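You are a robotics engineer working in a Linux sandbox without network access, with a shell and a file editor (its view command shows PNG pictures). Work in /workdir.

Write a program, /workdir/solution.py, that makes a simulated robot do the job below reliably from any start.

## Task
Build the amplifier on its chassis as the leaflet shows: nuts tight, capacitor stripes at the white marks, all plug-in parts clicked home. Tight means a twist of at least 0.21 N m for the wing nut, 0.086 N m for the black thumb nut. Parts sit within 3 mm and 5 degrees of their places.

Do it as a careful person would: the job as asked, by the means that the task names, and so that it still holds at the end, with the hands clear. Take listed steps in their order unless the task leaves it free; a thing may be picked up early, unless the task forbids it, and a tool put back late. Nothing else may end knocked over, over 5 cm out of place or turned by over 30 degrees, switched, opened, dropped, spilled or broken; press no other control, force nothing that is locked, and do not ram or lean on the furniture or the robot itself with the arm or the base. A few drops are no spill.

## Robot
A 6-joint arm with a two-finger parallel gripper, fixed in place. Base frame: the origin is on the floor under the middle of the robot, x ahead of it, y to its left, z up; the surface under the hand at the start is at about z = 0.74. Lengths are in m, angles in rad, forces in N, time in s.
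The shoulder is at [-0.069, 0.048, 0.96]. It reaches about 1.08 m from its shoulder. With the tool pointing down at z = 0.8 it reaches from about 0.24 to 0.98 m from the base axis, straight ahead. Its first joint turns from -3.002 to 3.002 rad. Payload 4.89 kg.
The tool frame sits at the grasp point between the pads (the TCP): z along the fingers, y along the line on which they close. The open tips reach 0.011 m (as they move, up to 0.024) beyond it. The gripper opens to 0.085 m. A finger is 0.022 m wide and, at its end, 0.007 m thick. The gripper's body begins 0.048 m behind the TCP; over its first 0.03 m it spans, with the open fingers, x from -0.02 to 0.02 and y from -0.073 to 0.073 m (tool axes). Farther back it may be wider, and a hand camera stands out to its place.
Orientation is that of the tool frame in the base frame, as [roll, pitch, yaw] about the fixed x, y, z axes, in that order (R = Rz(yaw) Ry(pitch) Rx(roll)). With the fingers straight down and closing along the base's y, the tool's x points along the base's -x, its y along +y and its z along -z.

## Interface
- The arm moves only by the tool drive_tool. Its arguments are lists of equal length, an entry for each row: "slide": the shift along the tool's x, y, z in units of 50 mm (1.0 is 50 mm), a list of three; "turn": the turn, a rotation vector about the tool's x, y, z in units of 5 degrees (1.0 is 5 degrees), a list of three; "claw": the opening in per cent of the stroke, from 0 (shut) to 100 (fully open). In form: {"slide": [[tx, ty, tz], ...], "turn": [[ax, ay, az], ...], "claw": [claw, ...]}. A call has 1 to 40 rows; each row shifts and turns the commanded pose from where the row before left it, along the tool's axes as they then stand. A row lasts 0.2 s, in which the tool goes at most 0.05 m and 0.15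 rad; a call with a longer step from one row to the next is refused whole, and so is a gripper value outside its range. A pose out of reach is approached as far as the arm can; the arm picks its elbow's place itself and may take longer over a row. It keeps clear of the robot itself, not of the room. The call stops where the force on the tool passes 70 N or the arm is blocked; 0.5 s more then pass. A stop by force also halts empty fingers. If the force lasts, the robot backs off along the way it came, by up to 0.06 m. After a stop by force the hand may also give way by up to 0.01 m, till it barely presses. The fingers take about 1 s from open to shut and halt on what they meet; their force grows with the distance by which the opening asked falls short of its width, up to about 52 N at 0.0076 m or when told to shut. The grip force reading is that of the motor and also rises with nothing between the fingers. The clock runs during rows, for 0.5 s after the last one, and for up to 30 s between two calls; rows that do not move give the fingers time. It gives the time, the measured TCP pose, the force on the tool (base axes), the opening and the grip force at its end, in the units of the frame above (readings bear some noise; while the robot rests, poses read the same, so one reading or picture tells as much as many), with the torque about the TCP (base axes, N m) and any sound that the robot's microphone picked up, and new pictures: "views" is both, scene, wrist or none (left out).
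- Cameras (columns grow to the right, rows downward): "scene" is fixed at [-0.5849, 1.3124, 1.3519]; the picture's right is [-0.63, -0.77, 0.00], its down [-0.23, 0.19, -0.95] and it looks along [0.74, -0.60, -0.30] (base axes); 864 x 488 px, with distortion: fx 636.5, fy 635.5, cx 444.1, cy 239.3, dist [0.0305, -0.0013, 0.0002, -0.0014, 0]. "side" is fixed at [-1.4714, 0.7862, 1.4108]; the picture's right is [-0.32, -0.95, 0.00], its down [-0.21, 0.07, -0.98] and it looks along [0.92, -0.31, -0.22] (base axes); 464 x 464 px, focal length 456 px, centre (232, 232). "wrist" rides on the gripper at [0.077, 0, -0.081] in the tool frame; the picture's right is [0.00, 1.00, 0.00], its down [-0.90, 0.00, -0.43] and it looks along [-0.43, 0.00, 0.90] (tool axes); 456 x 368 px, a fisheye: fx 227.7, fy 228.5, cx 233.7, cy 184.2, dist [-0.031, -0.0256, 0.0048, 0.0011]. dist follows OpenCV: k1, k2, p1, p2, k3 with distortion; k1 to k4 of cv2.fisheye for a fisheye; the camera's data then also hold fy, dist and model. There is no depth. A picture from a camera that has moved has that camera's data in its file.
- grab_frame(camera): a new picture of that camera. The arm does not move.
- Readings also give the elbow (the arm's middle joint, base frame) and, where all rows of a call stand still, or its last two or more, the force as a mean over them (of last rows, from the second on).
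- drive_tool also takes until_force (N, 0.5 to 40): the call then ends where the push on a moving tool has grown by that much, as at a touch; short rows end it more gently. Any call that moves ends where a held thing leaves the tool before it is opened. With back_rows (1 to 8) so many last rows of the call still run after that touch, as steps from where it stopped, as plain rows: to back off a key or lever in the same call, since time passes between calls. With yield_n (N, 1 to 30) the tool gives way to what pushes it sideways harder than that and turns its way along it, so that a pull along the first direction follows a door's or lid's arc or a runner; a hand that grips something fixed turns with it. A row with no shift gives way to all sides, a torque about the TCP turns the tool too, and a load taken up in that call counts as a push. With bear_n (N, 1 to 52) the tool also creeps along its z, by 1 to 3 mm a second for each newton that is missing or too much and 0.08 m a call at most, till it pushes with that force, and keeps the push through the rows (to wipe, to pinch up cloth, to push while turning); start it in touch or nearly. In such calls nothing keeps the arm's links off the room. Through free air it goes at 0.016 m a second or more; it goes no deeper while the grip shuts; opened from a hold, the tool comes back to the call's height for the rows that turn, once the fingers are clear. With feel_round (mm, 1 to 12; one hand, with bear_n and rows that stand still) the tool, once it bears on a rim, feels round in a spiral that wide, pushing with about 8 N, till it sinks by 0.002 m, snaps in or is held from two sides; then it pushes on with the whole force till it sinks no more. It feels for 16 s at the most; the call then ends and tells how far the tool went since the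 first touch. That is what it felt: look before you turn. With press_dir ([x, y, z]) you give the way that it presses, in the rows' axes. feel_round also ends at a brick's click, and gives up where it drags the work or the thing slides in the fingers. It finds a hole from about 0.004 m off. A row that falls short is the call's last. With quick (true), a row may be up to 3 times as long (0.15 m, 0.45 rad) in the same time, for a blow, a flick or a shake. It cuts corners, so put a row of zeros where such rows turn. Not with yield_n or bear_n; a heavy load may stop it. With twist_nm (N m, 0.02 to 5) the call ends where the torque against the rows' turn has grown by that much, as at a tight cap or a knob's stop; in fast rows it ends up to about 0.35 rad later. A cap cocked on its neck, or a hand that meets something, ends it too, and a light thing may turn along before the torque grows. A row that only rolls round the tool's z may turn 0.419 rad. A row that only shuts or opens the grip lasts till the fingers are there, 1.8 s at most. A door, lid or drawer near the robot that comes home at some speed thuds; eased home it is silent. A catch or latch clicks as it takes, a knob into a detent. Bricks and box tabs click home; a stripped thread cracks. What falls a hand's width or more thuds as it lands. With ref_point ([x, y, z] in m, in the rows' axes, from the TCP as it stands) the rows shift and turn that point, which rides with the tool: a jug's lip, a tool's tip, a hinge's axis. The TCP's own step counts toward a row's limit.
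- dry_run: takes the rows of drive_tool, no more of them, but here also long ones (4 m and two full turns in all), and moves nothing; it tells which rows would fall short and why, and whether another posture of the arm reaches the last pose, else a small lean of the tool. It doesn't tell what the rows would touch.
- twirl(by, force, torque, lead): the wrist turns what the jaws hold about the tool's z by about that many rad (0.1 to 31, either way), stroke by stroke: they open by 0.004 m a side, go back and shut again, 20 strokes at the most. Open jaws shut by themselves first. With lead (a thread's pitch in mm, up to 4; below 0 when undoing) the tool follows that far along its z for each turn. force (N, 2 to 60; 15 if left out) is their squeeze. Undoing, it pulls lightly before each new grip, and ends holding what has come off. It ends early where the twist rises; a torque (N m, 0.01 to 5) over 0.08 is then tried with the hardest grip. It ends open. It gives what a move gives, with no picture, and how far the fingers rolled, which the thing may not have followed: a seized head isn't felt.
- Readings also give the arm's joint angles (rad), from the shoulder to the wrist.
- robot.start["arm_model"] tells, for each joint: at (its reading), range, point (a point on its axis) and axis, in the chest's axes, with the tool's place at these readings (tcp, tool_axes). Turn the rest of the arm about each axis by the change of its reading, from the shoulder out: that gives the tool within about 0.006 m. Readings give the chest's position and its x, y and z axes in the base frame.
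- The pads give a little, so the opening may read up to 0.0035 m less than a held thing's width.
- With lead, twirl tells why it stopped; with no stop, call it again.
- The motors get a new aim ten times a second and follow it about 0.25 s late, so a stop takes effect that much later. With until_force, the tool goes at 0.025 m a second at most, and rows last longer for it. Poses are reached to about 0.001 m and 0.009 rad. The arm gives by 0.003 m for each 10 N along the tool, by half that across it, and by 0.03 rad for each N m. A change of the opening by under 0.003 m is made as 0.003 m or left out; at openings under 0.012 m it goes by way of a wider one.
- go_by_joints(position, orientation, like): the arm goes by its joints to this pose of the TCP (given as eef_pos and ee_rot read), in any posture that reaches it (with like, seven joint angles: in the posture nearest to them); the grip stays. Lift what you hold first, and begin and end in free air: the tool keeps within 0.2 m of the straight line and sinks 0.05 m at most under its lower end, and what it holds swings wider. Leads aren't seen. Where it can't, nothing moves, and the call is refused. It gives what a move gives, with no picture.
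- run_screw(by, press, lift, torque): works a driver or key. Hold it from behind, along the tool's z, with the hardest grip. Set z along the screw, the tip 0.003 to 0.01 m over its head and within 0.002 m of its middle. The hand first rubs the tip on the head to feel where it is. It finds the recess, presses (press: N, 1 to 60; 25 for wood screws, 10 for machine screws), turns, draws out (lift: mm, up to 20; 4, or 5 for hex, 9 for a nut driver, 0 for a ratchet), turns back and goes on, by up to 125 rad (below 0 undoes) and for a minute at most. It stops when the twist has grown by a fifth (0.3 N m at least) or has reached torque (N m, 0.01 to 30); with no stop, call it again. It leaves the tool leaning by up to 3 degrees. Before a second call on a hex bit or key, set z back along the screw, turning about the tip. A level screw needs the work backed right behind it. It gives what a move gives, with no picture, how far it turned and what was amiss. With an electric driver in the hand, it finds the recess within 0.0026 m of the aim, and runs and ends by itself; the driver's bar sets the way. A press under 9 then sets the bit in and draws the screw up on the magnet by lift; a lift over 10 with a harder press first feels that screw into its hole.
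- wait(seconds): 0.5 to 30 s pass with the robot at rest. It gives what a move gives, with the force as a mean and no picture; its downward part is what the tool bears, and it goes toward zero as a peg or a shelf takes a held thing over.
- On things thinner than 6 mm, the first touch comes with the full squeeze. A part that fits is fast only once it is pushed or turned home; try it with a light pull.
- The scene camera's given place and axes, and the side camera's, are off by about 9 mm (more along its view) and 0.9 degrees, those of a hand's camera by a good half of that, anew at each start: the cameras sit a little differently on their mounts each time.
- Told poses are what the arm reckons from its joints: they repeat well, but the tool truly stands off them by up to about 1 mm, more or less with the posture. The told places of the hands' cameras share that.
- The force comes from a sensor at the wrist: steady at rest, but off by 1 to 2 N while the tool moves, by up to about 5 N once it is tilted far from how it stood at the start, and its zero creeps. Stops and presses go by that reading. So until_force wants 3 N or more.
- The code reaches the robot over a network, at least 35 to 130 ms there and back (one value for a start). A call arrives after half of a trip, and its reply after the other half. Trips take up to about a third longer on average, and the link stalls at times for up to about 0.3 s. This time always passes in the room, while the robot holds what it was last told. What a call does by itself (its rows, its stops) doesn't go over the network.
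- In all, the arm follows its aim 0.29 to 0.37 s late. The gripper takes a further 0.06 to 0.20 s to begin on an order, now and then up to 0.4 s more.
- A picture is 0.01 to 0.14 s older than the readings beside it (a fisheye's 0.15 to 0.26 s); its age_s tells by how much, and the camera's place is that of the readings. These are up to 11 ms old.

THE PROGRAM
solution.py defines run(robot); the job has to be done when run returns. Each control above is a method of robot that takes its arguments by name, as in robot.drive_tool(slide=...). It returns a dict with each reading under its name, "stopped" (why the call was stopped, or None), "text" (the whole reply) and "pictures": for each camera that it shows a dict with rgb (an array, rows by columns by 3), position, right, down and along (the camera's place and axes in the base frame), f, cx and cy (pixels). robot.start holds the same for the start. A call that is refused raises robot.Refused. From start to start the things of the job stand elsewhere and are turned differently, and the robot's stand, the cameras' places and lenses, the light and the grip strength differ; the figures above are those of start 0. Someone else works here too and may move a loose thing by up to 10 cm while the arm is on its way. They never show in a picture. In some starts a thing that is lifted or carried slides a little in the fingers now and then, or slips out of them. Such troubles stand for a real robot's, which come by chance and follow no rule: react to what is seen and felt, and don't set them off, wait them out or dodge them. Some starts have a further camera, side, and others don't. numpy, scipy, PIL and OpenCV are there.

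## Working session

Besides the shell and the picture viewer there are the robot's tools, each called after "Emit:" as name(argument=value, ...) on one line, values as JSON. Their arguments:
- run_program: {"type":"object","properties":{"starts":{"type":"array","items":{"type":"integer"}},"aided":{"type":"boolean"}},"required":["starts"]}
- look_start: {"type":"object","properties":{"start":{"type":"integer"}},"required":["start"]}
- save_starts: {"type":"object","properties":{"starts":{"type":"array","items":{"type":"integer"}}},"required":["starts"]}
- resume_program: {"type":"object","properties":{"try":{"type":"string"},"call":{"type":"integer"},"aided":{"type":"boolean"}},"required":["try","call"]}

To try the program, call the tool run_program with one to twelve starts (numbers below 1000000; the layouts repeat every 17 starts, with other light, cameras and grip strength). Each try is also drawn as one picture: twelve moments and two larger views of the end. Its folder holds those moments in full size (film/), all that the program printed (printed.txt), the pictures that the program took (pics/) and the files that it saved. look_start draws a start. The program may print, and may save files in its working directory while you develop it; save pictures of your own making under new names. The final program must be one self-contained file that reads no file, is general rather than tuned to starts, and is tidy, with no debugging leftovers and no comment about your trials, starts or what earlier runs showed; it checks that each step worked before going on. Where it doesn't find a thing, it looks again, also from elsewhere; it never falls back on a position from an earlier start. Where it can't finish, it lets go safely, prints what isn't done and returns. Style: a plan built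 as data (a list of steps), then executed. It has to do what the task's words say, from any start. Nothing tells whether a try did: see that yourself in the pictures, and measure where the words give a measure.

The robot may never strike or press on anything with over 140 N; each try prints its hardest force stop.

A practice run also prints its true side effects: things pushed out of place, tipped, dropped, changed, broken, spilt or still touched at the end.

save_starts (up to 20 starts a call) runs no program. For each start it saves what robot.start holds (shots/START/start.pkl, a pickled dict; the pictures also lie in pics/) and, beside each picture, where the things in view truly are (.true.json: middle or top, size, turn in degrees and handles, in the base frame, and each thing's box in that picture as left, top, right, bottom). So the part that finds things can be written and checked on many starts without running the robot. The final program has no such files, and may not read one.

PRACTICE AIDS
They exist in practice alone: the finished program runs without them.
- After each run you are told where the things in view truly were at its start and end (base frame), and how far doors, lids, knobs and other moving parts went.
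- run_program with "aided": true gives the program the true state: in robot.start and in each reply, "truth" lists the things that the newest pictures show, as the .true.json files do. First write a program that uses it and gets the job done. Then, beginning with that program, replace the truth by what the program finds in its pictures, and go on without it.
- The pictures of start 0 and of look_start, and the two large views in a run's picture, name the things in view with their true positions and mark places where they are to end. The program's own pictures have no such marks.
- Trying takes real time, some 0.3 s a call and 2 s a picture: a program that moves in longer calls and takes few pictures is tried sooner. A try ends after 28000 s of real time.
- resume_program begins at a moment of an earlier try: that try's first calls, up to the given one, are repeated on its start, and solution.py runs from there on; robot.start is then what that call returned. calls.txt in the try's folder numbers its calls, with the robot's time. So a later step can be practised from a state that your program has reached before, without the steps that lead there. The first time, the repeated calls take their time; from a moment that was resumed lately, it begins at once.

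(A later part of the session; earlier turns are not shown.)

```bash
cd /workdir; cat dev/job.py; cat src/p30*.py
```

```text
"""dev wrapper: logs, overlays, states for resuming"""
import lib, io, traceback, builtins
from lib import *
S=G(dict(seen={},n=0,clock=0,truth=[],fits=[],b=None,k=0,t0=time.time(),hook=None,drop=False,times=4,pdrop=0,drops={},rng=np.random.default_rng()))
def log(*a): open('log.txt','a').write(f'{S.n} '+' '.join(str(x) for x in a)+'\n')
def r1(x,k=1): return np.round(np.array(x,float)*k,1).tolist()
class Proxy:
    def __init__(s,r): s.r=r; s.start=r.start; s.Refused=r.Refused
    def __getattr__(s,name):
        def call(**k):
            drop=name=='drive_tool' and S.drop and len(k['claw'])>=7
            if drop:
                n=len(k['claw']); i=int(S.rng.integers(0,max(1,n-5))); S.drop=False; k['claw']=(k['claw'][:i]+[min(100,S.b.handler.move.opening/STROKE*100+30)]*40)[:min(n,i+7)]
                for a in ('slide','turn'): k[a]=k[a][:len(k['claw'])]
            S.n+=1; o=getattr(s.r,name)(**k); S.last=o
            if drop or 'left the tool' in (o.get('stopped') or ''): S.seen={}
            if drop: o['stopped']='TEST DROP: the held thing left the tool'
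            S.clock=o.get('clock',S.clock)
            if name=='grab_frame': S.truth=o.get('truth',[]); S.pic=S.n; S.seen.update({(u['name'],*np.round(u['centre'],2)):u for u in S.truth})
            if o.get('stopped') and 'twist_nm' not in k: log('  stop:',o['stopped'][:60],r1(o['ft_force']),o['finger_gap'])
            if o.get('heard'): log('  heard:',o['heard'])
            return o
        return call
_fit=lib.fit_pose
def fit_pose_(views,solids,pose,leeway=ON_LEVEL,around=(),*a,**k):
    if k.get('strict'): return _fit(views,solids,pose,leeway,around,*a,**k)
    P,f=_fit(views,solids,pose,leeway,around,*a,**k); S.fits.append((views,solids,pose,P,f,around)); del S.fits[:-9]; return P,f
lib.fit_pose=fit_pose_
def draw(name,views,solids,P,around):
    try: cv2.imwrite(f'o{S.n:04d}_{name.replace(" ","")}.jpg',np.hstack([overlay(v,solids,P,around,size=300,label=f'{S.n} {name}') for v in views]))
    except Exception as e: log('draw',e)
def vs_truth(t):
    c=[u for u in S.truth if length(np.array(u['centre'])-t.middle)<.025]
    if not c: return ''
    u=min(c,key=lambda u:length(np.array(u['centre'])-t.middle)); return f"| true {u['name'][-9:]} d{r1(t.middle-u['centre'],1e3)} tilt {u['tilt']}"+(f" dyaw {(heading(t.pose[:3,0])/DEG-u['yaw']+180)%360-180:.1f}" if t.kind is CAPACITOR and u['tilt']<9 else '')
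def wrap(cls,name):
    def deco(f):
        old=getattr(cls,name); setattr(cls,name,lambda s,*a,**k:f(old,s,*a,**k))
    return deco
def inch(s,p): return r1(carry(inverse(S.b.scout.chassis.pose),p),1e3)
@wrap(Pilot,'travel')
def _(old,s,*a,**k):
    if s.held and S.pdrop and not S.drops.get(S.left) and S.rng.random()<S.pdrop: S.drop=True
    armed=S.drop
    try: return old(s,*a,**k)
    finally:
        if armed and not S.drop: S.drops[S.left]=1
        S.drop=False
@wrap(Arm,'look')
def _(old,s):
    v=old(s); v.name=str(S.n); open('views.txt','a').write(f'{S.n} {v.gap}\n'); return v
@wrap(Scout,'take_stock')
def _(old,s):
    old(s); pickle.dump(s.arm.lens,open('lens.pkl','wb')); log('stock',round(time.time()-S.t0),'s level',r1(s.world.level-.74,1e3),'mount',r1(as_six(s.arm.lens.error),1e3),[(t.kind.name[:7],round(float(t.likeness),2)) for t in s.world.things])
@wrap(Scout,'examine')
def _(old,s,t):
    k,m,p0=t.kind,t.middle,t.pose; V=old(s,t)
    if t.fell: P_(open(f'ex{S.n:04d}.pkl','wb')).dump((S.b,V,t,p0,list(S.truth)))
    log(f' examine {k.name}->{t.kind.name} merit {t.merit:.2f} at',inch(s,t.middle),'moved',r1(t.middle-m,1e3),'z',r1(t.pose[2,:3]),'DOUBT'*bool(t.doubted),vs_truth(t))
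    draw('ex '+t.kind.name,V,t.kind.solids,t.pose,s.world.scene(t.middle,[t])); return V
@wrap(Scout,'enter')
def _(old,s,views,kinds):
    before=list(s.world.things); t0=time.time(); old(s,views,kinds)
    if S.k: log(' enter',len(views),'views',kinds[0].name,[(round(float(t.likeness),2),inch(s,t.middle)) for t in s.world.things if t not in before],f'{time.time()-t0:.0f}s')
@wrap(Scout,'revisit')
def _(old,s,e):
    V=old(s,e); log('  FALL at',inch(s,s.fall),'truly',[(inch(s,np.array(u['centre'])),u['tilt']) for u in S.seen.values() if TRUE.get(u['name']) is PLAN[S.left].kind])
    P_(open(f"fall{S.n:04d}.pkl","wb")).dump((S.b,V,PLAN[S.left].kind,list(S.seen.values()))); return V
View.__getstate__=lambda s:{**s.__dict__,'images':{},'paints':None}
@wrap(Handler,'take')
def _(old,s,t,m,views):
    log(f' take cost {m.cost:.2f} lean {lean_of(m.source@m.hold)/DEG:.0f}/{lean_of(m.goal@m.hold)/DEG:.0f} w{m.width*1e3:.0f} tip',r1(carry(m.hold,[0,0,tip_depth(m.width)]),1e3)); old(s,t,m,views)
    V,so,P0,P,f,ar=[x for x in S.fits if x[1] is t.kind.solids][-1]; log('   hover',r1(t.kind.middle_at(P)-t.kind.middle_at(P0),1e3),f'{f:.2f} last {Edges(V[-1],so,P,ar).score():.2f} gap',s.arm.gap,'F',r1(s.arm.force))
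@wrap(Handler,'measure_hold')
def _(old,s,v):
    S.fits.clear()
    try: return old(s,v)
    finally:
        k=s.pilot.held.kind; txt=[]
        for V,so,P0,P,f,ar in S.fits:
            R=v.tool[:3,:3].T; txt+=[r1(R@(k.middle_at(P)-k.middle_at(P0)),1e3),r1(R@as_six(P@inverse(P0))[3:],1/DEG),f'{f:.2f}']
        if S.fits: draw('hold '+k.name,V,so,S.fits[0][3],ar); log('  hold',*txt,vs_truth(Thing(k,S.fits[0][3])))
@wrap(Builder,'line_up')
def _(old,s,step,base,seat):
    try:
        S.goal=g=old(s,step,base,seat); e=inverse(g)@s.handler.held_pose; log('  lined up: off',r1((step.kind.middle_at(s.handler.held_pose)-step.kind.middle_at(g))@base.pose[:3,:3],1e3)[:2],r1(as_six(e)[3:],1e3)); return g
    finally:
        V,so,P0,P,f,ar=S.fits[-1] if S.fits else [None]*6
        if so is base.kind.solids: log('  base',r1((place_of(P@seat)-place_of(P0@seat))@P[:3,:3],1e3),f'{f:.2f}'); draw('base',V,so,P,ar)
@wrap(Handler,'sink')
def _(old,s,depth,limit,step,*more):
    L=[]; go=s.pilot.go; z0=s.arm.pose[2,3]
    def go_(*a,**k):
        go(*a,**k); h=(s.held_pose[2,3]-S.goal[2,3]) if s.pilot.held and limit!=2 else s.arm.pose[2,3]-z0
        L.append(f'{h*1e3:.1f}:{s.push:.0f}'+('*' if s.snapped else ''))
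    s.pilot.go=go_
    try: old(s,depth,limit,step,*more)
    finally: del s.pilot.go; log('  sink',' '.join(L[-22:]),'F',r1(s.arm.force))
@wrap(Handler,'shove')
def _(old,s,way,*a):
    L=[]; go=s.pilot.go; p0=place_of(s.arm.pose)
    def go_(*a,**k):
        go(*a,**k); L.append(f'{(place_of(s.arm.pose)-p0)@way*1e3:.1f}:{-s.arm.force@way:.0f}({s.push:.0f})'+('*' if s.snapped else ''))
    s.pilot.go=go_
    try: old(s,way,*a)
    finally: del s.pilot.go; log('  shove',' '.join(L))
@wrap(Handler,'feel_round')
def _(old,s,f):
    p=s.held_pose; old(s,f); log('  FEEL',r1((place_of(s.held_pose)-place_of(p))@S.b.scout.chassis.pose[:3,:3],1e3),f'h {(s.held_pose[2,3]-S.goal[2,3])*1e3:.1f} push {s.push:.0f}','snap'*s.snapped)
@wrap(Handler,'press')
def _(old,s,*a):
    log('  PRESS'); r=old(s,*a); log('  pressed',r); return r
@wrap(Builder,'stroke')
def _(old,s,*a):
    r=old(s,*a); log('  span',r1(r[1:],1/DEG)); return r
@wrap(Builder,'tighten')
def _(old,s,*a):
    T=[]; st=s.arm.steady_twist; s.arm.steady_twist=lambda:(T.append(st()),T[-1])[1]; r=None
    L=[]; fo=s.arm.follow
    def fo_(p,**k):
        ok=fo(p,**k)
        if p and k.get('loaded'): L.append(f"{'Q' if 'twist_nm' in k else ''}{s.arm.twist:.2f}{'' if ok else '!' if 'torque' in s.arm.stopped else '?'}")
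        return ok
    s.arm.follow=fo_
    try: r=old(s,*a); return r
    finally: del s.arm.steady_twist,s.arm.follow; log('  strokes',len(L),' '.join(L[-24:]),'F',r1(s.arm.force)); log('  turned',r and (round(r[0],1),r[1]),'twists',np.round(T,2).tolist()[-16:],len(T),'gap',s.arm.gap)
class P_(pickle.Pickler):
    def persistent_id(s,o):
        if isinstance(o,Kind): return o.name
        if isinstance(o,Proxy) or (callable(o) and getattr(o,'__name__','')=='take_'): return 'robot'
def dump(b):
    P_(open(f'st{S.n:04d}.pkl','wb')).dump((b,S.n,S.k,S.left))
@wrap(Builder,'do')
def _(old,s,step):
    S.k+=1; S.left=PLAN.index(step); dump(s); log(f'== {step.name} clock {S.clock:.0f} real {time.time()-S.t0:.0f}'); return old(s,step)
def print_(*a):
    t=' '.join(map(str,a))
    if not t.startswith('Done'): log('!!',t); builtins.print(S.n,t.replace('Setback: ','')[:80])
lib.print=print_
def run(robot,state=None,upto=None):
    proxy=Proxy(robot); left=list(PLAN)
    try:
        if state:
            class U(pickle.Unpickler):
                def persistent_load(s,i): return proxy if i=='robot' else KINDS[i]
            b,S.n,S.k,first=U(open(state,'rb')).load(); S.b=b; left=left[first:upto]; ok=True; shim(b)
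        else: S.b=b=Builder(proxy,PLAN); ok=b.attempt(b.scout.take_stock,times=2); left=left[:upto]
        if S.hook: S.hook(b)
        while ok and left:
            if not b.attempt(b.do,left[0],times=S.times):
                print_('FAILED',left[0].name)
                if left[0].kind in (BOARD,CONTROL) or b.pilot.held: break
                b.scout.fall=None; b.world.snags=[]
                for t in b.world.things: t.fell=False
                if left[0].kind in (PAD,RING,DISC): left[:]=[left[0]]+PLAN[4:]
            left.pop(0)
        if not left and upto: S.left=upto; dump(b); return
        b.leave(); print_('left:',len(left),left[0].name if left else '','real',round(time.time()-S.t0))
        if not left:
            v=b.pilot.look_from(b.scout.within_reach(camera_at(carry(b.scout.chassis.pose,(0,-.07,.25)),heading(b.scout.chassis.pose[:3,1])))); cv2.imwrite('final.png',v.raw[...,::-1])
    except Exception: print_('CRASH'); builtins.print(traceback.format_exc()[-700:]); log(traceback.format_exc())
# ---------------------------------------------------------------- the kit (millimetres)

UPRIGHT, INVERTED = np.eye(4), turn(math.pi * X)
X_UP, X_DOWN = turn(-90 * DEG * Y), turn(90 * DEG * Y)
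Y_UP = turn(90 * DEG * X)
SPINS = 24


class Grip:
    """Two opposite faces of a part: the axis through them, their distance and their extent.

    The pads must cover the least share of that extent. A grip with a cost is a makeshift for a
    part that lies far off or close to another. One with a dip is for faces so low that the tips
    may bear on what the part lies on.
    """

    def __init__(self, axis, width, corner, opposite, least=0.25, cost=0.0, dip=0.0):
        self.axis, self.width, self.least, self.cost, self.dip = axis, width * MM, least, cost, dip * MM
        self.opening = min(STROKE, self.width + 0.007)
        steps = [np.linspace(a, b, 1 if a == b else 7) for a, b in zip(corner, opposite)]
        self.patch = np.array(list(itertools.product(*steps))) * MM


@dataclass(eq=False)
class Kind:
    """A part's frame has its origin under its middle and z along the way it is put on.

    colours: the paints to look out for; stances: the ways it can rest; twins: how many turns about
    z leave it the same; two_ended: so does turning it over; cylinder: it can be gripped from all
    round; rests: how high over the bench it may be laid out; sure: the merit that close views of
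    it must reach; squeeze: how far under its width the fingers are told to shut; tilts: the angles
    about x (degrees) from which it rights itself; tumbles: more ways it can rest after a fall;
    cradled: what it rests on is as wide as itself, so the fingers have to stay over that.
    """
    name: str
    colours: str
    solids: list
    grips: list = ()
    stances: tuple = (UPRIGHT,)
    twins: int = 1
    two_ended: bool = False
    cylinder: bool = False
    rests: tuple = (0.0,)
    sure: float = 0.5
    squeeze: float = 0.01
    tilts: tuple = (0,)
    tumbles: tuple = ()
    cradled: bool = False

    def __post_init__(self):
        self.corners = np.vstack([solid.corners for solid in self.solids])
        self.middle = (self.corners.min(0) + self.corners.max(0)) / 2
        self.radius = lengths(self.corners - self.middle).max()
        self.skin = np.vstack([solid.edges(np.ones(3), 0.014)[0] for solid in self.solids])
        self.core = np.vstack([solid.middle + share * (solid.corners - solid.middle)
                               for solid in self.solids for share in (0.45, 0.8)])

    def middle_at(self, pose):
        return carry(pose, self.middle)

    def lowest(self, pose):
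        return carry(pose, self.corners)[:, 2].min()

    def highest(self, pose):
        return carry(pose, self.corners)[:, 2].max()

    def resting(self, orientation, place, level):
        """The pose with this orientation whose middle is over a place and that rests on a level."""
        pose = shift(*-self.middle_at(orientation)) @ orientation
        return shift(place[0], place[1], level - self.lowest(pose)) @ pose

    def turned_over(self, pose):
        return pose @ turned_about(UPRIGHT, self.middle * Z, math.pi * X)

    def same_as(self, pose):
        """All poses in which the part fills the same place."""
        ends = [pose] + [self.turned_over(pose)] * self.two_ended
        return [end @ turn(k * math.tau / self.twins * Z) for end in ends for k in range(self.twins)]


DARK, PALE = 'black navy', 'steel grey white fins paper chassis'
STUDS = [(x, y) for x in (-96, 96) for y in (-61, 61)]
BOARD_X, BOLT_X = 47, -118
WING_OUTLINE = np.array([(1.2, 5), (8.7, 5), (15.8, 11), (15.6, 16), (6, 16)])
STRIPE = [(5.8, -2.65), (11.7, -4.7), (12.5, 0), (11.7, 4.7), (5.8, 2.65)]
STRIPE_TOP = 40.2
POTS = (-20, 5, 30)

CHASSIS = Kind('chassis', 'chassis', [
    Solid('chassis', (323, 163), (4, 8.2), sharp=False),
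    Solid('chassis', (323.8, 3), (4, 38.7), (0, 80.7)),
    Solid('chassis', (323.8, 3), (4, 17.2), (0, -80.7)),
    *[Solid('chassis', (3, 158.4), (4, 17.2), (x, 0)) for x in (-160.4, 160.4)],
    *[Solid('brass', 9.3, (8, 20), (BOARD_X + x, y)) for x, y in STUDS],
    *[Solid('steel', 3.5, (20, 27.5), (BOARD_X + x, y)) for x, y in STUDS],
    Solid('steel', 3.2, (8, 53), (BOLT_X, 0)),
    *[Solid(paint, 9.4, (82.2, 93.8), (27.9, 50 + 24 * k), axis=1)
      for k, paint in enumerate(('red', 'black', 'red', 'black'))]])
PAD = Kind('rubber pad', DARK, [Solid('black', 56, (0, 4), bore=6.3)],
           [Grip(Y, 56, (0, 0, 0), (0, 0, 4), dip=1.5)],
           twins=SPINS, two_ended=True, cylinder=True, rests=(0.02, 0.0), sure=0.7, squeeze=0.006)
RING = Kind('ring transformer', 'orange red', [
    Solid('orange', 57.5, (0.6, 29.3), bore=10, sharp=False), Solid('black', 23.4, (0, 29.9), bore=7.6)],
    [Grip(Y, 57.5, (0, 0, 8), (0, 0, 22))], twins=SPINS, two_ended=True, cylinder=True)
DISC = Kind('clamp disc', PALE, [Solid('steel', 48, (0, 4), bore=6.2)],
            [Grip(Y, 48, (0, 0, 0), (0, 0, 4), dip=1.5)],
            twins=SPINS, two_ended=True, cylinder=True, rests=(0.02, 0.0), sure=0.6, squeeze=0.006)
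WING_NUT = Kind('wing nut', PALE, [
    Solid('steel', 12, (0, 9), bore=4), Solid('steel', WING_OUTLINE, (-1.75, 1.75), axis=1),
    Solid('steel', WING_OUTLINE[::-1] * (1, -1), (-1.75, 1.75), axis=1)],
    [Grip(X, 32, (0, -4, 11.5), (0, 4, 15.5), least=0.7),
     Grip(X, 32, (0, -1.5, 11.5), (0, 1.5, 15.5), least=0.5, cost=2),
     *[Grip(turn(skew * DEG * Z)[:3, 0], 32, (0, -1.5, 11.5), (0, 1.5, 15.5), least=0.9, cost=2, dip=1.3)
       for skew in (-8, 8)],
     Grip(Z, 16, (-8, -1.5, 8), (8, 1.5, 8), least=0.8, cost=2),
     Grip(Y, 3.5, (-8, 0, 11), (8, 0, 16), least=0.6, cost=2)],
    (*[Y_UP @ turn(roll * DEG * Z) for roll in (-16, 16, 0)], turn(124 * DEG * X), UPRIGHT),
    twins=2, sure=0.36, tilts=(0, -15, 15, -30, 30), tumbles=(INVERTED,))
BOARD = Kind('main board', 'green', [
    Solid('green', (210, 140), (0, 2)),
    *[Solid('black', 32, (2, 10), (-15, y), bore=26) for y in (-40, 40)],
    *[Solid('white', (5, 10), (2, 10), (3, y)) for y in (-40, 40)],
    Solid('fins', (20, 12), (2, 26), (-15, 0)),
    Solid('black', (36, 20), (2, 8), (-66, 28), bore=(30, 14)),
    Solid('black', (38, 38), (2, 5), (-66, -30)),
    *[Solid('steel', size, (5, top), (-66 + end * x, fuse + y)) for end in (-1, 1) for fuse in (-41, -19)
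      for size, top, x, y in (((6, 2.9), 12.3, 13, -5.2), ((6, 2.9), 12.3, 13, 5.2),
                              ((6, 6.5), 9, 13, 0), ((2.2, 7.2), 11.9, 17.8, 0))],
    *[Solid('white', (10, 48), (2, 10), (x, 30), bore=(3, 41)) for x in (30, 68)],
    *[Solid('white', (15, 29), (2, 7), (x, -34), bore=(9, 23)) for x in (22, 74)]],
    [Grip(Y, 12, (-25, 0, 10), (-5, 0, 26)), Grip(X, 20, (-15, -6, 10), (-15, 6, 26))])
THUMB_NUT = Kind('thumb nut', DARK, [
    Solid('black', 8.8, (0, 8.4), bore=4.3), Solid('black', 15.2, (8.4, 18.6)),
    Solid('black', 13.2, (18.6, 20), bore=4.3)],
    [Grip(Y, 15.6, (0, 0, 8.5), (0, 0, 20)), Grip(Z, 20, (-3, -3, 10), (3, 3, 10), cost=2)],
    (X_UP, UPRIGHT, INVERTED), twins=SPINS, cylinder=True, sure=0.77)
FUSE = Kind('fuse', PALE, [
    Solid('white', 5.8, (6.7, 25.3)), Solid('steel', 6.2, (0, 6.7)), Solid('steel', 6.2, (25.3, 32))],
    [Grip(Z, 32, (-2, -2, 16), (2, 2, 16)), Grip(Y, 6, (-2, 0, 14), (2, 0, 18), cost=2)], (X_UP,),
    twins=SPINS, two_ended=True, cylinder=True, rests=(0.01, 0.0), squeeze=0.005, cradled=True)
RELAY = Kind('relay', 'blue', [
    Solid('black', (28.8, 12.8), (0, 3.5)), Solid('blue', (28.3, 12), (3.5, 26.3))],
    [Grip(X, 29, (0, -6, 8), (0, 6, 27)), Grip(Y, 13, (-10, 0, 8), (10, 0, 27)),
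     Grip(Z, 26.6, (-8, -5, 13.3), (8, 5, 13.3), cost=2)],
    (Y_UP, UPRIGHT, X_UP, INVERTED), twins=2)
COVER = Kind('fuse cover', 'yellow gold', [Solid('yellow', (44.8, 44.8), (0, 18.4))],
             [Grip(Y, 45, (-10, 0, 4), (10, 0, 19))], twins=4, tumbles=(X_UP, INVERTED))
CAPACITOR = Kind('capacitor', f'{DARK} {PALE}', [
    Solid('navy', 23.9, (0, 39)), Solid('navy', 25, (4, 4.01), sharp=False),
    Solid('white', STRIPE, (1.5, STRIPE_TOP))],
    [Grip(Y, 24.4, (0, 0, 10), (0, 0, 40)), Grip(Z, 40, (-6, -6, 20), (6, 6, 20), cost=2)],
    (X_UP, UPRIGHT, INVERTED), cylinder=True, sure=0.3)
CARD = Kind('amplifier card', f'red gold {PALE}', [
    Solid('gold', (2, 40.3), (0.1, 8.6)), Solid('red', (2, 50.1), (8.6, 43.6)),
    Solid('fins', (3, 38.2), (15.6, 43.5), (2.5, 0)), Solid('black', (2.6, 16), (20, 36), (-2.3, 0)),
    *[Solid('fins', (6.6, 1.4), (15.6, 43.5), (7.3, 4.6 * k), sharp=abs(k) == 4) for k in range(-4, 5)]],
    [Grip(Y, 38, (4, 0, 20), (10.5, 0, 40)), Grip(Y, 50, (-1, 0, 20), (1, 0, 40), cost=2),
     Grip(Z, 43.6, (-1, -8, 21.8), (1, 8, 21.8), cost=2)], (X_UP, X_DOWN), sure=0.35)
CONTROL = Kind('control board', 'blue', [
    Solid('blue', (80, 30), (9, 11)), Solid('yellow', (7, 22), (11, 21), (-35, 0)),
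    *[Solid('black', (8, 22), (0, 9), (x, 0)) for x in (-26, 26)],
    *[Solid('steel', (13, 13), (11, 18.4), (x, 0)) for x in POTS],
    *[Solid('steel', 6, (18.4, 31), (x, 0)) for x in POTS]],
    [Grip(Y, 13, (-1, 0, 12.5), (11, 0, 18.4)), Grip(X, 6, (5, 0, 20), (5, 0, 31), cost=2),
     Grip(X, 80, (0, -12, 10), (0, 12, 10), cost=2)],
    sure=0.4, tilts=(0, -30, 30), tumbles=tuple(turn(roll * DEG * X) for roll in (-124, -68, 68, 124)))
GREY_KNOB, ORANGE_KNOB = (
    Kind(f'{paint} knob', colours,
         [Solid(paint, 15.6, (0, 10.4), bore=6.4), Solid(paint, 14.4, (10.4, 14.9))],
         [Grip(Y, 16, (0, 0, 2), (0, 0, 12)), Grip(Z, 15, (-4, -4, 7.5), (4, 4, 7.5), cost=2)],
         twins=SPINS, cylinder=True, tilts=(0, 15, 30), tumbles=(X_UP, INVERTED))
    for paint, colours in (('grey', f'navy {PALE}'), ('orange', 'orange red')))

CARD_RACK = Kind('card rack', 'wood', [
    Solid('wood', (90, 64), (0, 8)),
    *[Solid('wood', (9.6, 48.5), (8, 16), (x, 0), bore=(3, 42)) for x in (-27.5, 17.5)],
    *[Solid('wood', (6, 24), (8, 24), (x, 0)) for x in (-19.7, 25.3)]])
FUSE_RACK = Kind('fuse rack', 'wood', [
    Solid('wood', (40, 60), (0, 5)),
    *[Solid('wood', size, (5, top), (x, y + aside)) for x in (-13, 13) for y in (-16, 16)
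      for size, top, aside in (((6, 3), 13, -5.3), ((6, 3), 13, 5.3), ((6, 7.5), 9, 0))]])
STAND = Kind('stand of pad and disc', 'wood', [
    Solid('wood', (138, 60), (0, 8)), *[Solid('wood', 28, (8, 20), (x, 0)) for x in (-42.5, 42.5)]])
LEAFLET = Kind('leaflet', 'paper', [Solid('paper', [(0, 0), (190, 0), (146, 265)], (-212, 212), axis=0)])
```

```bash
cd /workdir; grep -n "def by_stripe" -A48 src/p50*.py; for s in 133 135; do echo == $s; cat runs/066_start$s/printed.txt; ls runs/066_start$s; done
```

```text
163:def by_stripe(views, pose):
164-    """A capacitor's pose, spun and perhaps turned over to where views show its stripe on its top."""
165-    angles = np.arange(120) * 3 * DEG
166-    ways = np.c_[np.cos(angles), np.sin(angles), 0 * angles]
167-    ring = (np.multiply.outer((7.5, 8.5, 9.5), ways) + STRIPE_TOP * Z) * MM
168-    options = []
169-    for end in (pose, CAPACITOR.turned_over(pose)):
170-        points = carry(end, ring)
171-        lights = [view.sample(view.pixels(points)).mean((0, 2)) for view in views
172-                  if unit(view.eye - points[0, 0]) @ end[:3, 2] > 0.25]
173-        if not lights:
174-            options.append((0.0, end))
175-            continue
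176-        light = np.mean([light - np.median(light) for light in lights], 0)
177-        sectors = (ways @ ways.T > math.cos(20 * DEG)) @ light / 13
178-        white = (ways @ ways[sectors.argmax()] > 0.7) * np.clip(2 * light / (sectors.max() + 1) - 0.5, 0, 1)
179-        options.append((sectors.max() - 25, end @ turn(heading(white @ ways) * Z)))
180-    return max(options, key=lambda option: option[0])[1]
181-
182-
183-def best_views(views, point, count):
184-    """The nearest views that show a point well."""
185-    ring = point + 0.012 * np.array([X, -X, Y, -Y])
186-    good = [view for view in views if (paints_at(view, ring) != HAND).all()]
187-    return sorted(good, key=lambda view: length(view.eye - point))[:count]
188-
189-
190-def patches(view, kind, level):
191-    """The middles of a view's patches that have a kind's colours and could be of its size."""
192-    mask = np.isin(likeliest_paints(view), paint_numbers(kind.colours))
193-    _, _, stats, centres = cv2.connectedComponentsWithStats(np.uint8(mask))
194-    for (*_, wide, high, area), centre in zip(stats[1:], centres[1:]):
195-        point = view.on_level(centre, level + kind.middle[2])
196-        far = length(point - view.eye)
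197-        across = 2 * kind.radius * view.focal[0] / far
198-        if (view.eye[2] - level > 0.6 * far and area > max(6, 0.04 * across ** 2)
199-                and max(wide, high) < 1.4 * across + 4):
200-            yield point
201-
202-
203-def changes(view, kind, level, newer=()):
204-    """The points where something other than wood has turned up since the earlier view.
205-
206-    newer are models of things that are known to have come since.
207-    """
208-    cells = cells_under(view, level + kind.middle[2])
209-    old, new = (either.sample(either.pixels(cells), 1.5) for either in (view.earlier, view))
210-    paints = paints_at(view, cells)
211-    shown = (paints != HAND) & (paints_at(view.earlier, cells) != HAND)
== 133
Done: rubber pad on the bolt.
Done: ring transformer on the pad.
Done: clamp disc on the transformer.
Done: wing nut.
Done: main board on the studs.
Done: back thumb nut.
Done: front thumb nut.
Done: back fuse.
Done: front fuse.
Done: relay.
Done: fuse cover.
Done: back capacitor.
Done: front capacitor.
Done: left amplifier card.
Done: right amplifier card.
Done: control board.
Done: left grey knob.
Done: middle grey knob.
Done: orange knob.
The amplifier is built.
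calls.txt
film.png
printed.txt
solution.py
== 135
Done: rubber pad on the bolt.
Done: ring transformer on the pad.
Done: clamp disc on the transformer.
Done: wing nut.
Done: main board on the studs.
Done: back thumb nut.
Done: front thumb nut.
Done: back fuse.
Done: front fuse.
Done: relay.
Done: fuse cover.
Done: back capacitor.
Done: front capacitor.
Done: left amplifier card.
Done: right amplifier card.
Setback: the control board has slid in the fingers.
Done: control board.
Setback: the grey knob stopped -1.1 mm over its seat.
Done: left grey knob.
Done: middle grey knob.
Done: orange knob.
The amplifier is built.
calls.txt
film.png
printed.txt
solution.py
```

```bash
cd /workdir; cat src/p60*.py
```

```text
# ---------------------------------------------------------------- what is known to stand where

@dataclass(eq=False)
class Thing:
    """likeness: how well the search bore it out; merit: how well close views did, if there were any;
    handled: it has been in the hand, so its kind is certain; fell: it has fallen, so it may lie anyhow;
    shy: how much less deep than usual it has to be gripped."""
    kind: Kind
    pose: np.ndarray
    fitted: bool = False
    likeness: float = 1.0
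    merit: float = None
    handled: bool = False
    fell: bool = False
    shy: float = 0.0

    @property
    def doubted(self):
        return self.merit is not None and self.merit < self.kind.sure

    @property
    def middle(self):
        return self.kind.middle_at(self.pose)

    def outline(self):
        return cv2.convexHull(np.float32(carry(self.pose, self.kind.corners)[:, :2]))

    def covers(self, point, margin):
        return cv2.pointPolygonTest(self.outline(), (float(point[0]), float(point[1])), True) > -margin

    def overlaps(self, other):
        outlines = [np.float32(thing.outline() / MM) for thing in (self, other)]
        return cv2.intersectConvexConvex(*outlines)[0] > 0.1 * min(map(cv2.contourArea, outlines))


class World:
    """The things with a model, and the relief of all else.

    claims are the places in the relief that things account for; snags, the tool's poses in which a
    grip has just failed.
    """

    FAR = 0.03

    def __init__(self):
        self.things, self.claims, self.snags = [], [], []
        self.level = BENCH_HEIGHT
        self.relief = self.roofs = None

    def start_from(self, relief):
        self.things, self.claims = [], []
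        self.relief, self.level = relief, relief.frame[2, 3]

    def add(self, thing):
        self.things.append(thing)
        self.claim(thing)

    def claim(self, thing):
        self.claims.append((thing, thing.kind, thing.pose))
        self.update_relief()

    def disclaim(self, thing):
        self.claims = [claim for claim in self.claims if claim[0] is not thing]
        self.update_relief()

    def update_relief(self):
        self.relief.leave_out(claim[1:] for claim in self.claims)
        discs = [cv2.getStructuringElement(cv2.MORPH_ELLIPSE, (n, n)) for n in (3, 11, 21)]
        self.roofs = [cv2.dilate(self.relief.heights, disc) for disc in discs]

    def on_bench(self, point):
        return self.relief.at(self.relief.bench, point)

    def fitted(self, kind):
        return next(thing for thing in self.things if thing.fitted and thing.kind is kind)

    def move_assembly(self, member, pose):
        """Moves the chassis and all that is fitted to it so that one of them comes to a pose."""
        change = pose @ inverse(member.pose)
        for thing in self.things:
            if thing.fitted:
                thing.pose = change @ thing.pose

    def decks(self):
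        """The broad things on which a part may land, each with the height of its main face."""
        return [(thing, carry(thing.pose, thing.kind.solids[0].corners)[:, 2].max()) for thing in self.things
                if thing.kind.radius > 0.025 and thing.kind is not LEAFLET and not thing.doubted]

    def scene(self, point, without=(), within=0.08):
        """The models that may show near a point."""
        return [(thing.kind.solids, thing.pose) for thing in self.things if thing not in without
                and not thing.doubted and length(thing.middle - point) < thing.kind.radius + within]

    def rivals(self, thing):
        """The loose parts that are supposed to be where a thing on the bench is."""
        return [other for other in self.things if other is not thing and other.kind.grips
                and not other.fitted and not thing.fell and other.overlaps(thing)]

    def around(self, thing):
        return self.scene(thing.middle, [thing, *self.rivals(thing)])

    def snags_at(self, point):
        return [tool for tool in self.snags if length(place_of(tool) - point) < 0.03]

    def headroom(self, points, radii):
        """The room that is left between each of some balls and the bench with its relief."""
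        roof = 0 if self.relief is None else np.choose(
            np.digitize(radii, (0.008, 0.032)), [self.relief.at(r, points) for r in self.roofs])
        return points[..., 2] - radii - self.level - roof

    def room(self, points, radii, without=(), only=None):
        """The room, up to FAR, that is left round each of some balls."""
        flat, radii = points.reshape(-1, 3), np.broadcast_to(radii, points.shape[:-1]).ravel()
        room = np.full(len(flat), self.FAR)
        if only is None:
            room = np.minimum(room, self.headroom(flat, radii))
        centre = flat.mean(0)
        extent = (lengths(flat - centre) + radii).max() + self.FAR
        for thing in only or self.things:
            if thing in without or length(thing.middle - centre) > thing.kind.radius + extent:
                continue
            near = np.flatnonzero(lengths(flat - thing.middle) < thing.kind.radius + radii + self.FAR)
            local = carry(inverse(thing.pose), flat[near])
            for solid in thing.kind.solids:
                close = lengths(local - solid.middle) < solid.radius + radii[near] + room[near]
                if close.any():
                    some = near[close]
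                    room[some] = np.minimum(room[some], solid.distance(local[close]) - radii[some])
        return room.reshape(points.shape[:-1])

    def free_distance(self, without):
        """For each cell of the relief, how far the nearest thing or edge of the bench is."""
        free = np.uint8(self.relief.bench & (self.relief.heights == 0))
        for thing in self.things:
            if thing not in without:
                corners = self.relief.index(carry(thing.pose, thing.kind.corners))
                cv2.fillConvexPoly(free, cv2.convexHull(np.int32(np.rint(corners))), 0)
        return cv2.distanceTransform(free, cv2.DIST_L2, 5) * self.relief.PITCH


# ---------------------------------------------------------------- planning grips and ways

HOVER = 0.045
LEAN_LIMIT = 62 * DEG


@dataclass
class Move:
    """A way to take a thing to a goal. hold is the tool's pose in the thing's frame."""
    cost: float
    hold: np.ndarray
    width: float
    opening: float
    source: np.ndarray
    goal: np.ndarray


def lean_of(tool):
    return math.acos(np.clip(-tool[2, 2], -1, 1))


def righted(kind, pose, stance, share=1.0):
    """A pose turned to a stance the shortest way, or by a share of that way."""
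    up = max((same[:3, :3] @ stance[2, :3] for same in kind.same_as(pose)), key=lambda vector: vector[2])
    turned = turn(unit(np.cross(up, Z)) * share * math.acos(np.clip(up[2], -1, 1))) @ pose
    return kind.resting(turned, kind.middle_at(pose), kind.lowest(pose))


def grip_frames(kind, pose):
    """Each grip of a kind with each way to turn the finger tips, which stand at the grip's middle."""
    rolls = kind.cylinder and abs(pose[2, 2]) < 0.9
    for grip in kind.grips:
        level = heading(pose[2, :2]) + 90 * DEG * grip.axis[0] if rolls else 0
        spins = range(SPINS // kind.twins if kind.cylinder else 1)
        other, steps = X if grip.axis[2] else Z, range(1 if grip.axis[2] and kind.cylinder else 24)
        for spin, sign, step in itertools.product(spins, (1, -1), steps):
            frame = np.eye(4)
            frame[:3, :3] = np.array([np.cross(other, sign * grip.axis), sign * grip.axis, -other]).T
            spun = turn((level + spin * math.tau / SPINS) * Z)
            frame = spun @ shift(*grip.patch.mean(0)) @ frame @ turn(step * 15 * DEG * Y)
            yield grip, frame, carry(inverse(frame) @ spun, grip.patch)


def seatings(patch, least):
    """Where the tips may stand from a grip's middle, and how well the pads cover its faces there."""
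    deepest = min(patch[:, 2].max() / MM + 5, 34 + patch[:, 2].min() / MM)
    places = np.array([(x, 0, z) for x in (0, -2, 2, -4, 4, -6, 6, -8, 8)
                       for z in np.arange(deepest, patch[:, 2].min() / MM + 2.5, -1.0)]) * MM
    away = patch - places[:, None]
    cover = np.clip(np.minimum(0.011 - np.abs(away[..., 0]), -away[..., 2]) / 0.002, 0, 1).mean(1)
    worth = 1 - 0.75 * (1 - cover) / (1 - least) - 25 * np.abs(places[:, 0])
    return places[cover > least], worth[cover > least]


class Planner:
    def __init__(self, world, kinematics):
        self.world, self.kinematics = world, kinematics

    def body_balls(self, angles, extra=()):
        """Balls round the wrist, the forearm and the hand's body, and more in the tool's frame."""
        (elbow, end, root, centre), tool = self.kinematics.chain(angles)
        balls = np.vstack([HAND_BALLS, *extra])
        return np.vstack([np.c_[carry(tool, balls[:, :3]), balls[:, 3]], [*centre, 0.068], [*root, 0.068],
                          *[[*(end + (elbow - end) * k / 4), 0.066] for k in range(3)]])

    def body_room(self, postures, extra=(), without=()):
        balls = np.array([self.body_balls(angles, extra) for angles in postures])
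        return self.world.room(balls[..., :3], balls[..., 3], without).min(1)

    def view_posture(self, tool):
        """The joint angles for looking from a pose with open fingers; None where there is no room."""
        angles = self.kinematics.joints(tool, 0.1)
        if angles is None or angles[2] < 0.3 or abs(math.sin(angles[4])) < 0.35:
            return None
        return angles if self.body_room([angles], [finger_balls(STROKE)])[0] > 0.009 else None

    def posture_cost(self, tool, without=()):
        """How awkward it is for the arm to come down to this pose; None where it cannot."""
        angles = self.kinematics.joints(tool, 0.12)
        if angles is None or self.kinematics.joints(shift(0, 0, HOVER + 0.02) @ tool) is None:
            return None
        room = self.body_room([angles], without=without)[0]
        if room < 0 or abs(math.sin(angles[4])) < 0.35:
            return None
        failed = sum(np.abs(np.diag(inverse(snag) @ tool)).min() > 0.9
                     for snag in self.world.snags_at(place_of(tool)))
        return (0.3 * max(0, 1 - room / 0.015) + 0.3 * max(0, 0.6 - angles[2])
                + 0.01 * angles[5] ** 2 + 0.15 * lean_of(tool) ** 2 + 0.8 * failed)

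    def seating_costs(self, thing, pose, tips, grip, places):
        """The cost of each place of the tips about a pose of the tips; inf where they do not fit."""
        tool = tips @ shift(0, 0, -tip_depth(grip.width))
        skin = np.vstack([finger_points(grip.opening), finger_points(grip.width + 0.0025)])
        lowest = (carry(tool, skin[:, :3])[:, 2] - skin[:, 3]).min() + places @ tool[2, :3]
        floor = thing.kind.lowest(pose) + MM if thing.kind.cradled else self.world.level - grip.dip
        fit, costs = np.flatnonzero(lowest > floor), np.full(len(places), np.inf)
        cost = self.posture_cost(tool, [thing]) if len(fit) else None
        if cost is not None:
            points = carry(tool, skin[None, :, :3] + places[fit, None])
            own = self.world.room(points, skin[:, 3], only=[Thing(thing.kind, pose)]).min(1)
            points += grip.dip * Z
            ground = self.world.headroom(points, skin[:, 3]).min(1)
            room = self.world.room(points, skin[:, 3], [thing], only=self.world.things).min(1)
            cost += np.array([0.1, 0.5]) @ np.maximum(0, 1 - np.array([ground, room]) / 0.002)
            costs[fit] = np.where(np.min([ground, room, own], 0) > 0, cost, np.inf)
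        return costs

    def moves(self, thing, goals, lean=LEAN_LIMIT, sight=-math.pi / 2):
        """Ways to take a thing to any of some poses, best first. There, the tool leans by so much at
        most, and the camera looks down on the fingers at the angle of sight at least."""
        kind, found, known = thing.kind, [], {}

        def suitable(poses, spread, most_lean, least_sight):
            """The poses in which the frame keeps to both limits and its fingers stand about level."""
            ups = poses[:, 2, :3] @ frame[:3, :3]
            slopes, sights = np.abs(ups[:, 1]), ups @ unit(place_of(CAMERA_IN_TOOL))
            good = (slopes < 0.4) & (-ups[:, 2] >= math.cos(most_lean)) & (sights >= math.sin(least_sight))
            return poses[good & (slopes <= slopes[good].min(initial=1) + spread)]

        def costs_at(pose):
            tips = pose @ frame
            key = (grip, places.tobytes(), *np.round(tips[:3].ravel(), 4))
            if key not in known:
                known[key] = self.seating_costs(thing, pose, tips, grip, places)
            return known[key] + 3 * abs(tips[2, 1])

        sources = np.array(kind.same_as(thing.pose))
        goals = np.array([same for goal in goals for same in kind.same_as(goal)]).reshape(-1, 4, 4)
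        for grip, frame, patch in grip_frames(kind, thing.pose):
            starts, ends = suitable(sources, 1, LEAN_LIMIT, -math.pi / 2), suitable(goals, 0.1, lean, sight)
            if not len(starts) or not len(ends):
                continue
            places, worth = seatings(patch, grip.least)
            start_costs = np.array([costs_at(start) for start in starts])
            for goal in ends if np.isfinite(start_costs).any() else ():
                total = grip.cost + costs_at(goal) + start_costs.min(0) - worth
                best = total.argmin()
                if np.isfinite(total[best]):
                    hold = frame @ shift(*places[best] - tip_depth(grip.width) * Z)
                    found.append(Move(total[best], hold, grip.width, grip.opening,
                                      starts[start_costs[:, best].argmin()], goal))
        return sorted(found, key=lambda move: move.cost)

    def spots(self, thing, towards, count=4):
        """Roomy places on the bench, well within reach, to put a thing down on its way."""
        relief, free = self.world.relief, self.world.free_distance([thing])
        cells = relief.cells[..., :2]
        out = lengths(cells - self.kinematics.base[:2])
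        way = lengths(cells - thing.middle[:2]) + lengths(cells - towards[:2])
        awkward = np.maximum(0, np.abs(out - 0.6) - 0.14)
        worth = np.minimum(free, thing.kind.radius + 0.06) - 0.06 * way - awkward
        for _ in range(count):
            spot = cells.reshape(-1, 2)[worth.argmax()]
            worth[lengths(cells - spot) < 0.09] = -1
            yield spot, free

    def resting_places(self, thing, stance, spot, free):
        """Poses of a thing in a stance on a spot that leave room round it."""
        kind = thing.kind
        low, high = kind.corners.min(0), kind.corners.max(0)
        box = np.stack(np.meshgrid(*np.linspace(low, high, 9).T), -1).reshape(-1, 3)
        poses = [kind.resting(orientation, spot, self.world.level)
                 for tilt in (kind.tilts if stance is UPRIGHT else [0])
                 for orientation in orientations(kind, [stance @ turn(tilt * DEG * X)], 30)]
        return [pose for pose in poses if self.world.relief.at(free, carry(pose, box)).min() > 0.012]

    def route(self, thing, goal, lean, stops):
        """The first move of a way to a goal on which a thing is put down so many times; or None.

        At its last stop it stands upright, if it is of a kind that can, and tilts little if it can.
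        """
        if not stops:
            return next(iter(self.moves(thing, [goal], lean, 10 * DEG)), None)
        upright = [stance for stance in thing.kind.stances if stance is UPRIGHT]
        others = [stance for stance in thing.kind.stances + thing.kind.tumbles if stance is not UPRIGHT]
        source = thing.pose
        for stance in (upright or others) if stops == 1 else others:
            for spot, free in self.spots(thing, place_of(goal), 4 // stops):
                moves, tried = self.moves(thing, self.resting_places(thing, stance, spot, free)), []
                for move in sorted(moves, key=lambda move: move.cost + (0.8 < move.goal[2, 2] < 0.93)):
                    settled = righted(thing.kind, move.goal, stance)
                    new = all(length(settled[:3, 2] - axis) > 0.01 for axis in tried)
                    if new and len(tried) < 12 // stops ** 2:
                        tried.append(settled[:3, 2])
                        thing.pose = settled
                        onward = self.route(thing, goal, lean, stops - 1)
                        thing.pose = source
                        if onward:
                            return move
        return None

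    def way_out(self, thing):
        """A move that turns a thing as far as may be to how it is laid out, to settle; or None."""
        spot, free = next(self.spots(thing, thing.middle))
        for share, height in itertools.product((1, 5 / 6, 2 / 3, 1 / 2, 1 / 3, 0), (0, 0.005)):
            stance = righted(thing.kind, thing.pose, thing.kind.stances[0], share)
            goals = [shift(0, 0, height) @ pose for pose in self.resting_places(thing, stance, spot, free)]
            for move in self.moves(thing, goals):
                return move
        return None

    def rolls_over(self, tips, gap, thing):
        """The tool straight down with its tips at a point, rolls from there, and the room at each."""
        tool = pointing_down(tips + tip_depth(gap) * Z, heading(tips - self.kinematics.base))
        tool = tool @ turn(-self.kinematics.joints(tool, -1)[5] * Z)
        rolls, skin = np.arange(-160, 161, 2.5) * DEG, finger_points(gap)
        poses = [tool @ turn(roll * Z) for roll in rolls]
        room = self.world.room(np.array([carry(pose, skin[:, :3]) for pose in poses]), skin[:, 3], [thing])
        barred = [self.posture_cost(pose, [thing]) is None for pose in poses]
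        return tool, rolls, np.where(barred, -1, room.min(1))

    def lifts(self, pose, angles, height):
        """Postures over a pose: swung up from the shoulder, straight up, and up towards the robot."""
        inward = np.r_[unit(self.kinematics.base[:2] - pose[:2, 3]), 0]
        places = [max(0, height) * (Z + slant * inward) for slant in (0, 0.6)]
        postures = [self.kinematics.joints(shift(*place) @ pose, -0.02) for place in places]
        return [self.kinematics.raised(angles, height)] + [other for other in postures if other is not None]

    def way(self, start, goal, extra, without=()):
        """Legs of tool poses from one pose in the air to another, as low as is free; or None."""
        def free(first, last):
            return self.body_room(self.kinematics.between(first, last, 4), extra, without).min() >= least

        ends = [self.kinematics.joints(pose, -0.02) for pose in (start, goal)]
        if ends[0] is None or ends[1] is None:
            return None
        least = min(0.008, *self.body_room(ends, extra, without) - 0.001)
        lower, higher = sorted((start[2, 3], goal[2, 3]))
        for level in [lower, *(higher + np.arange(0, 0.4, 0.025))]:
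            lifted = [next((up for up in self.lifts(pose, end, level - pose[2, 3]) if free(end, up)), None)
                      for pose, end in zip((start, goal), ends)]
            if lifted[0] is not None and lifted[1] is not None and free(*lifted):
                corners = [ends[0], *lifted, ends[1]]
                return [[self.kinematics.chain(q)[1] for q in self.kinematics.between(a, b)]
                        for a, b in zip(corners, corners[1:]) if length(a - b) > 1e-6]
        return None
```

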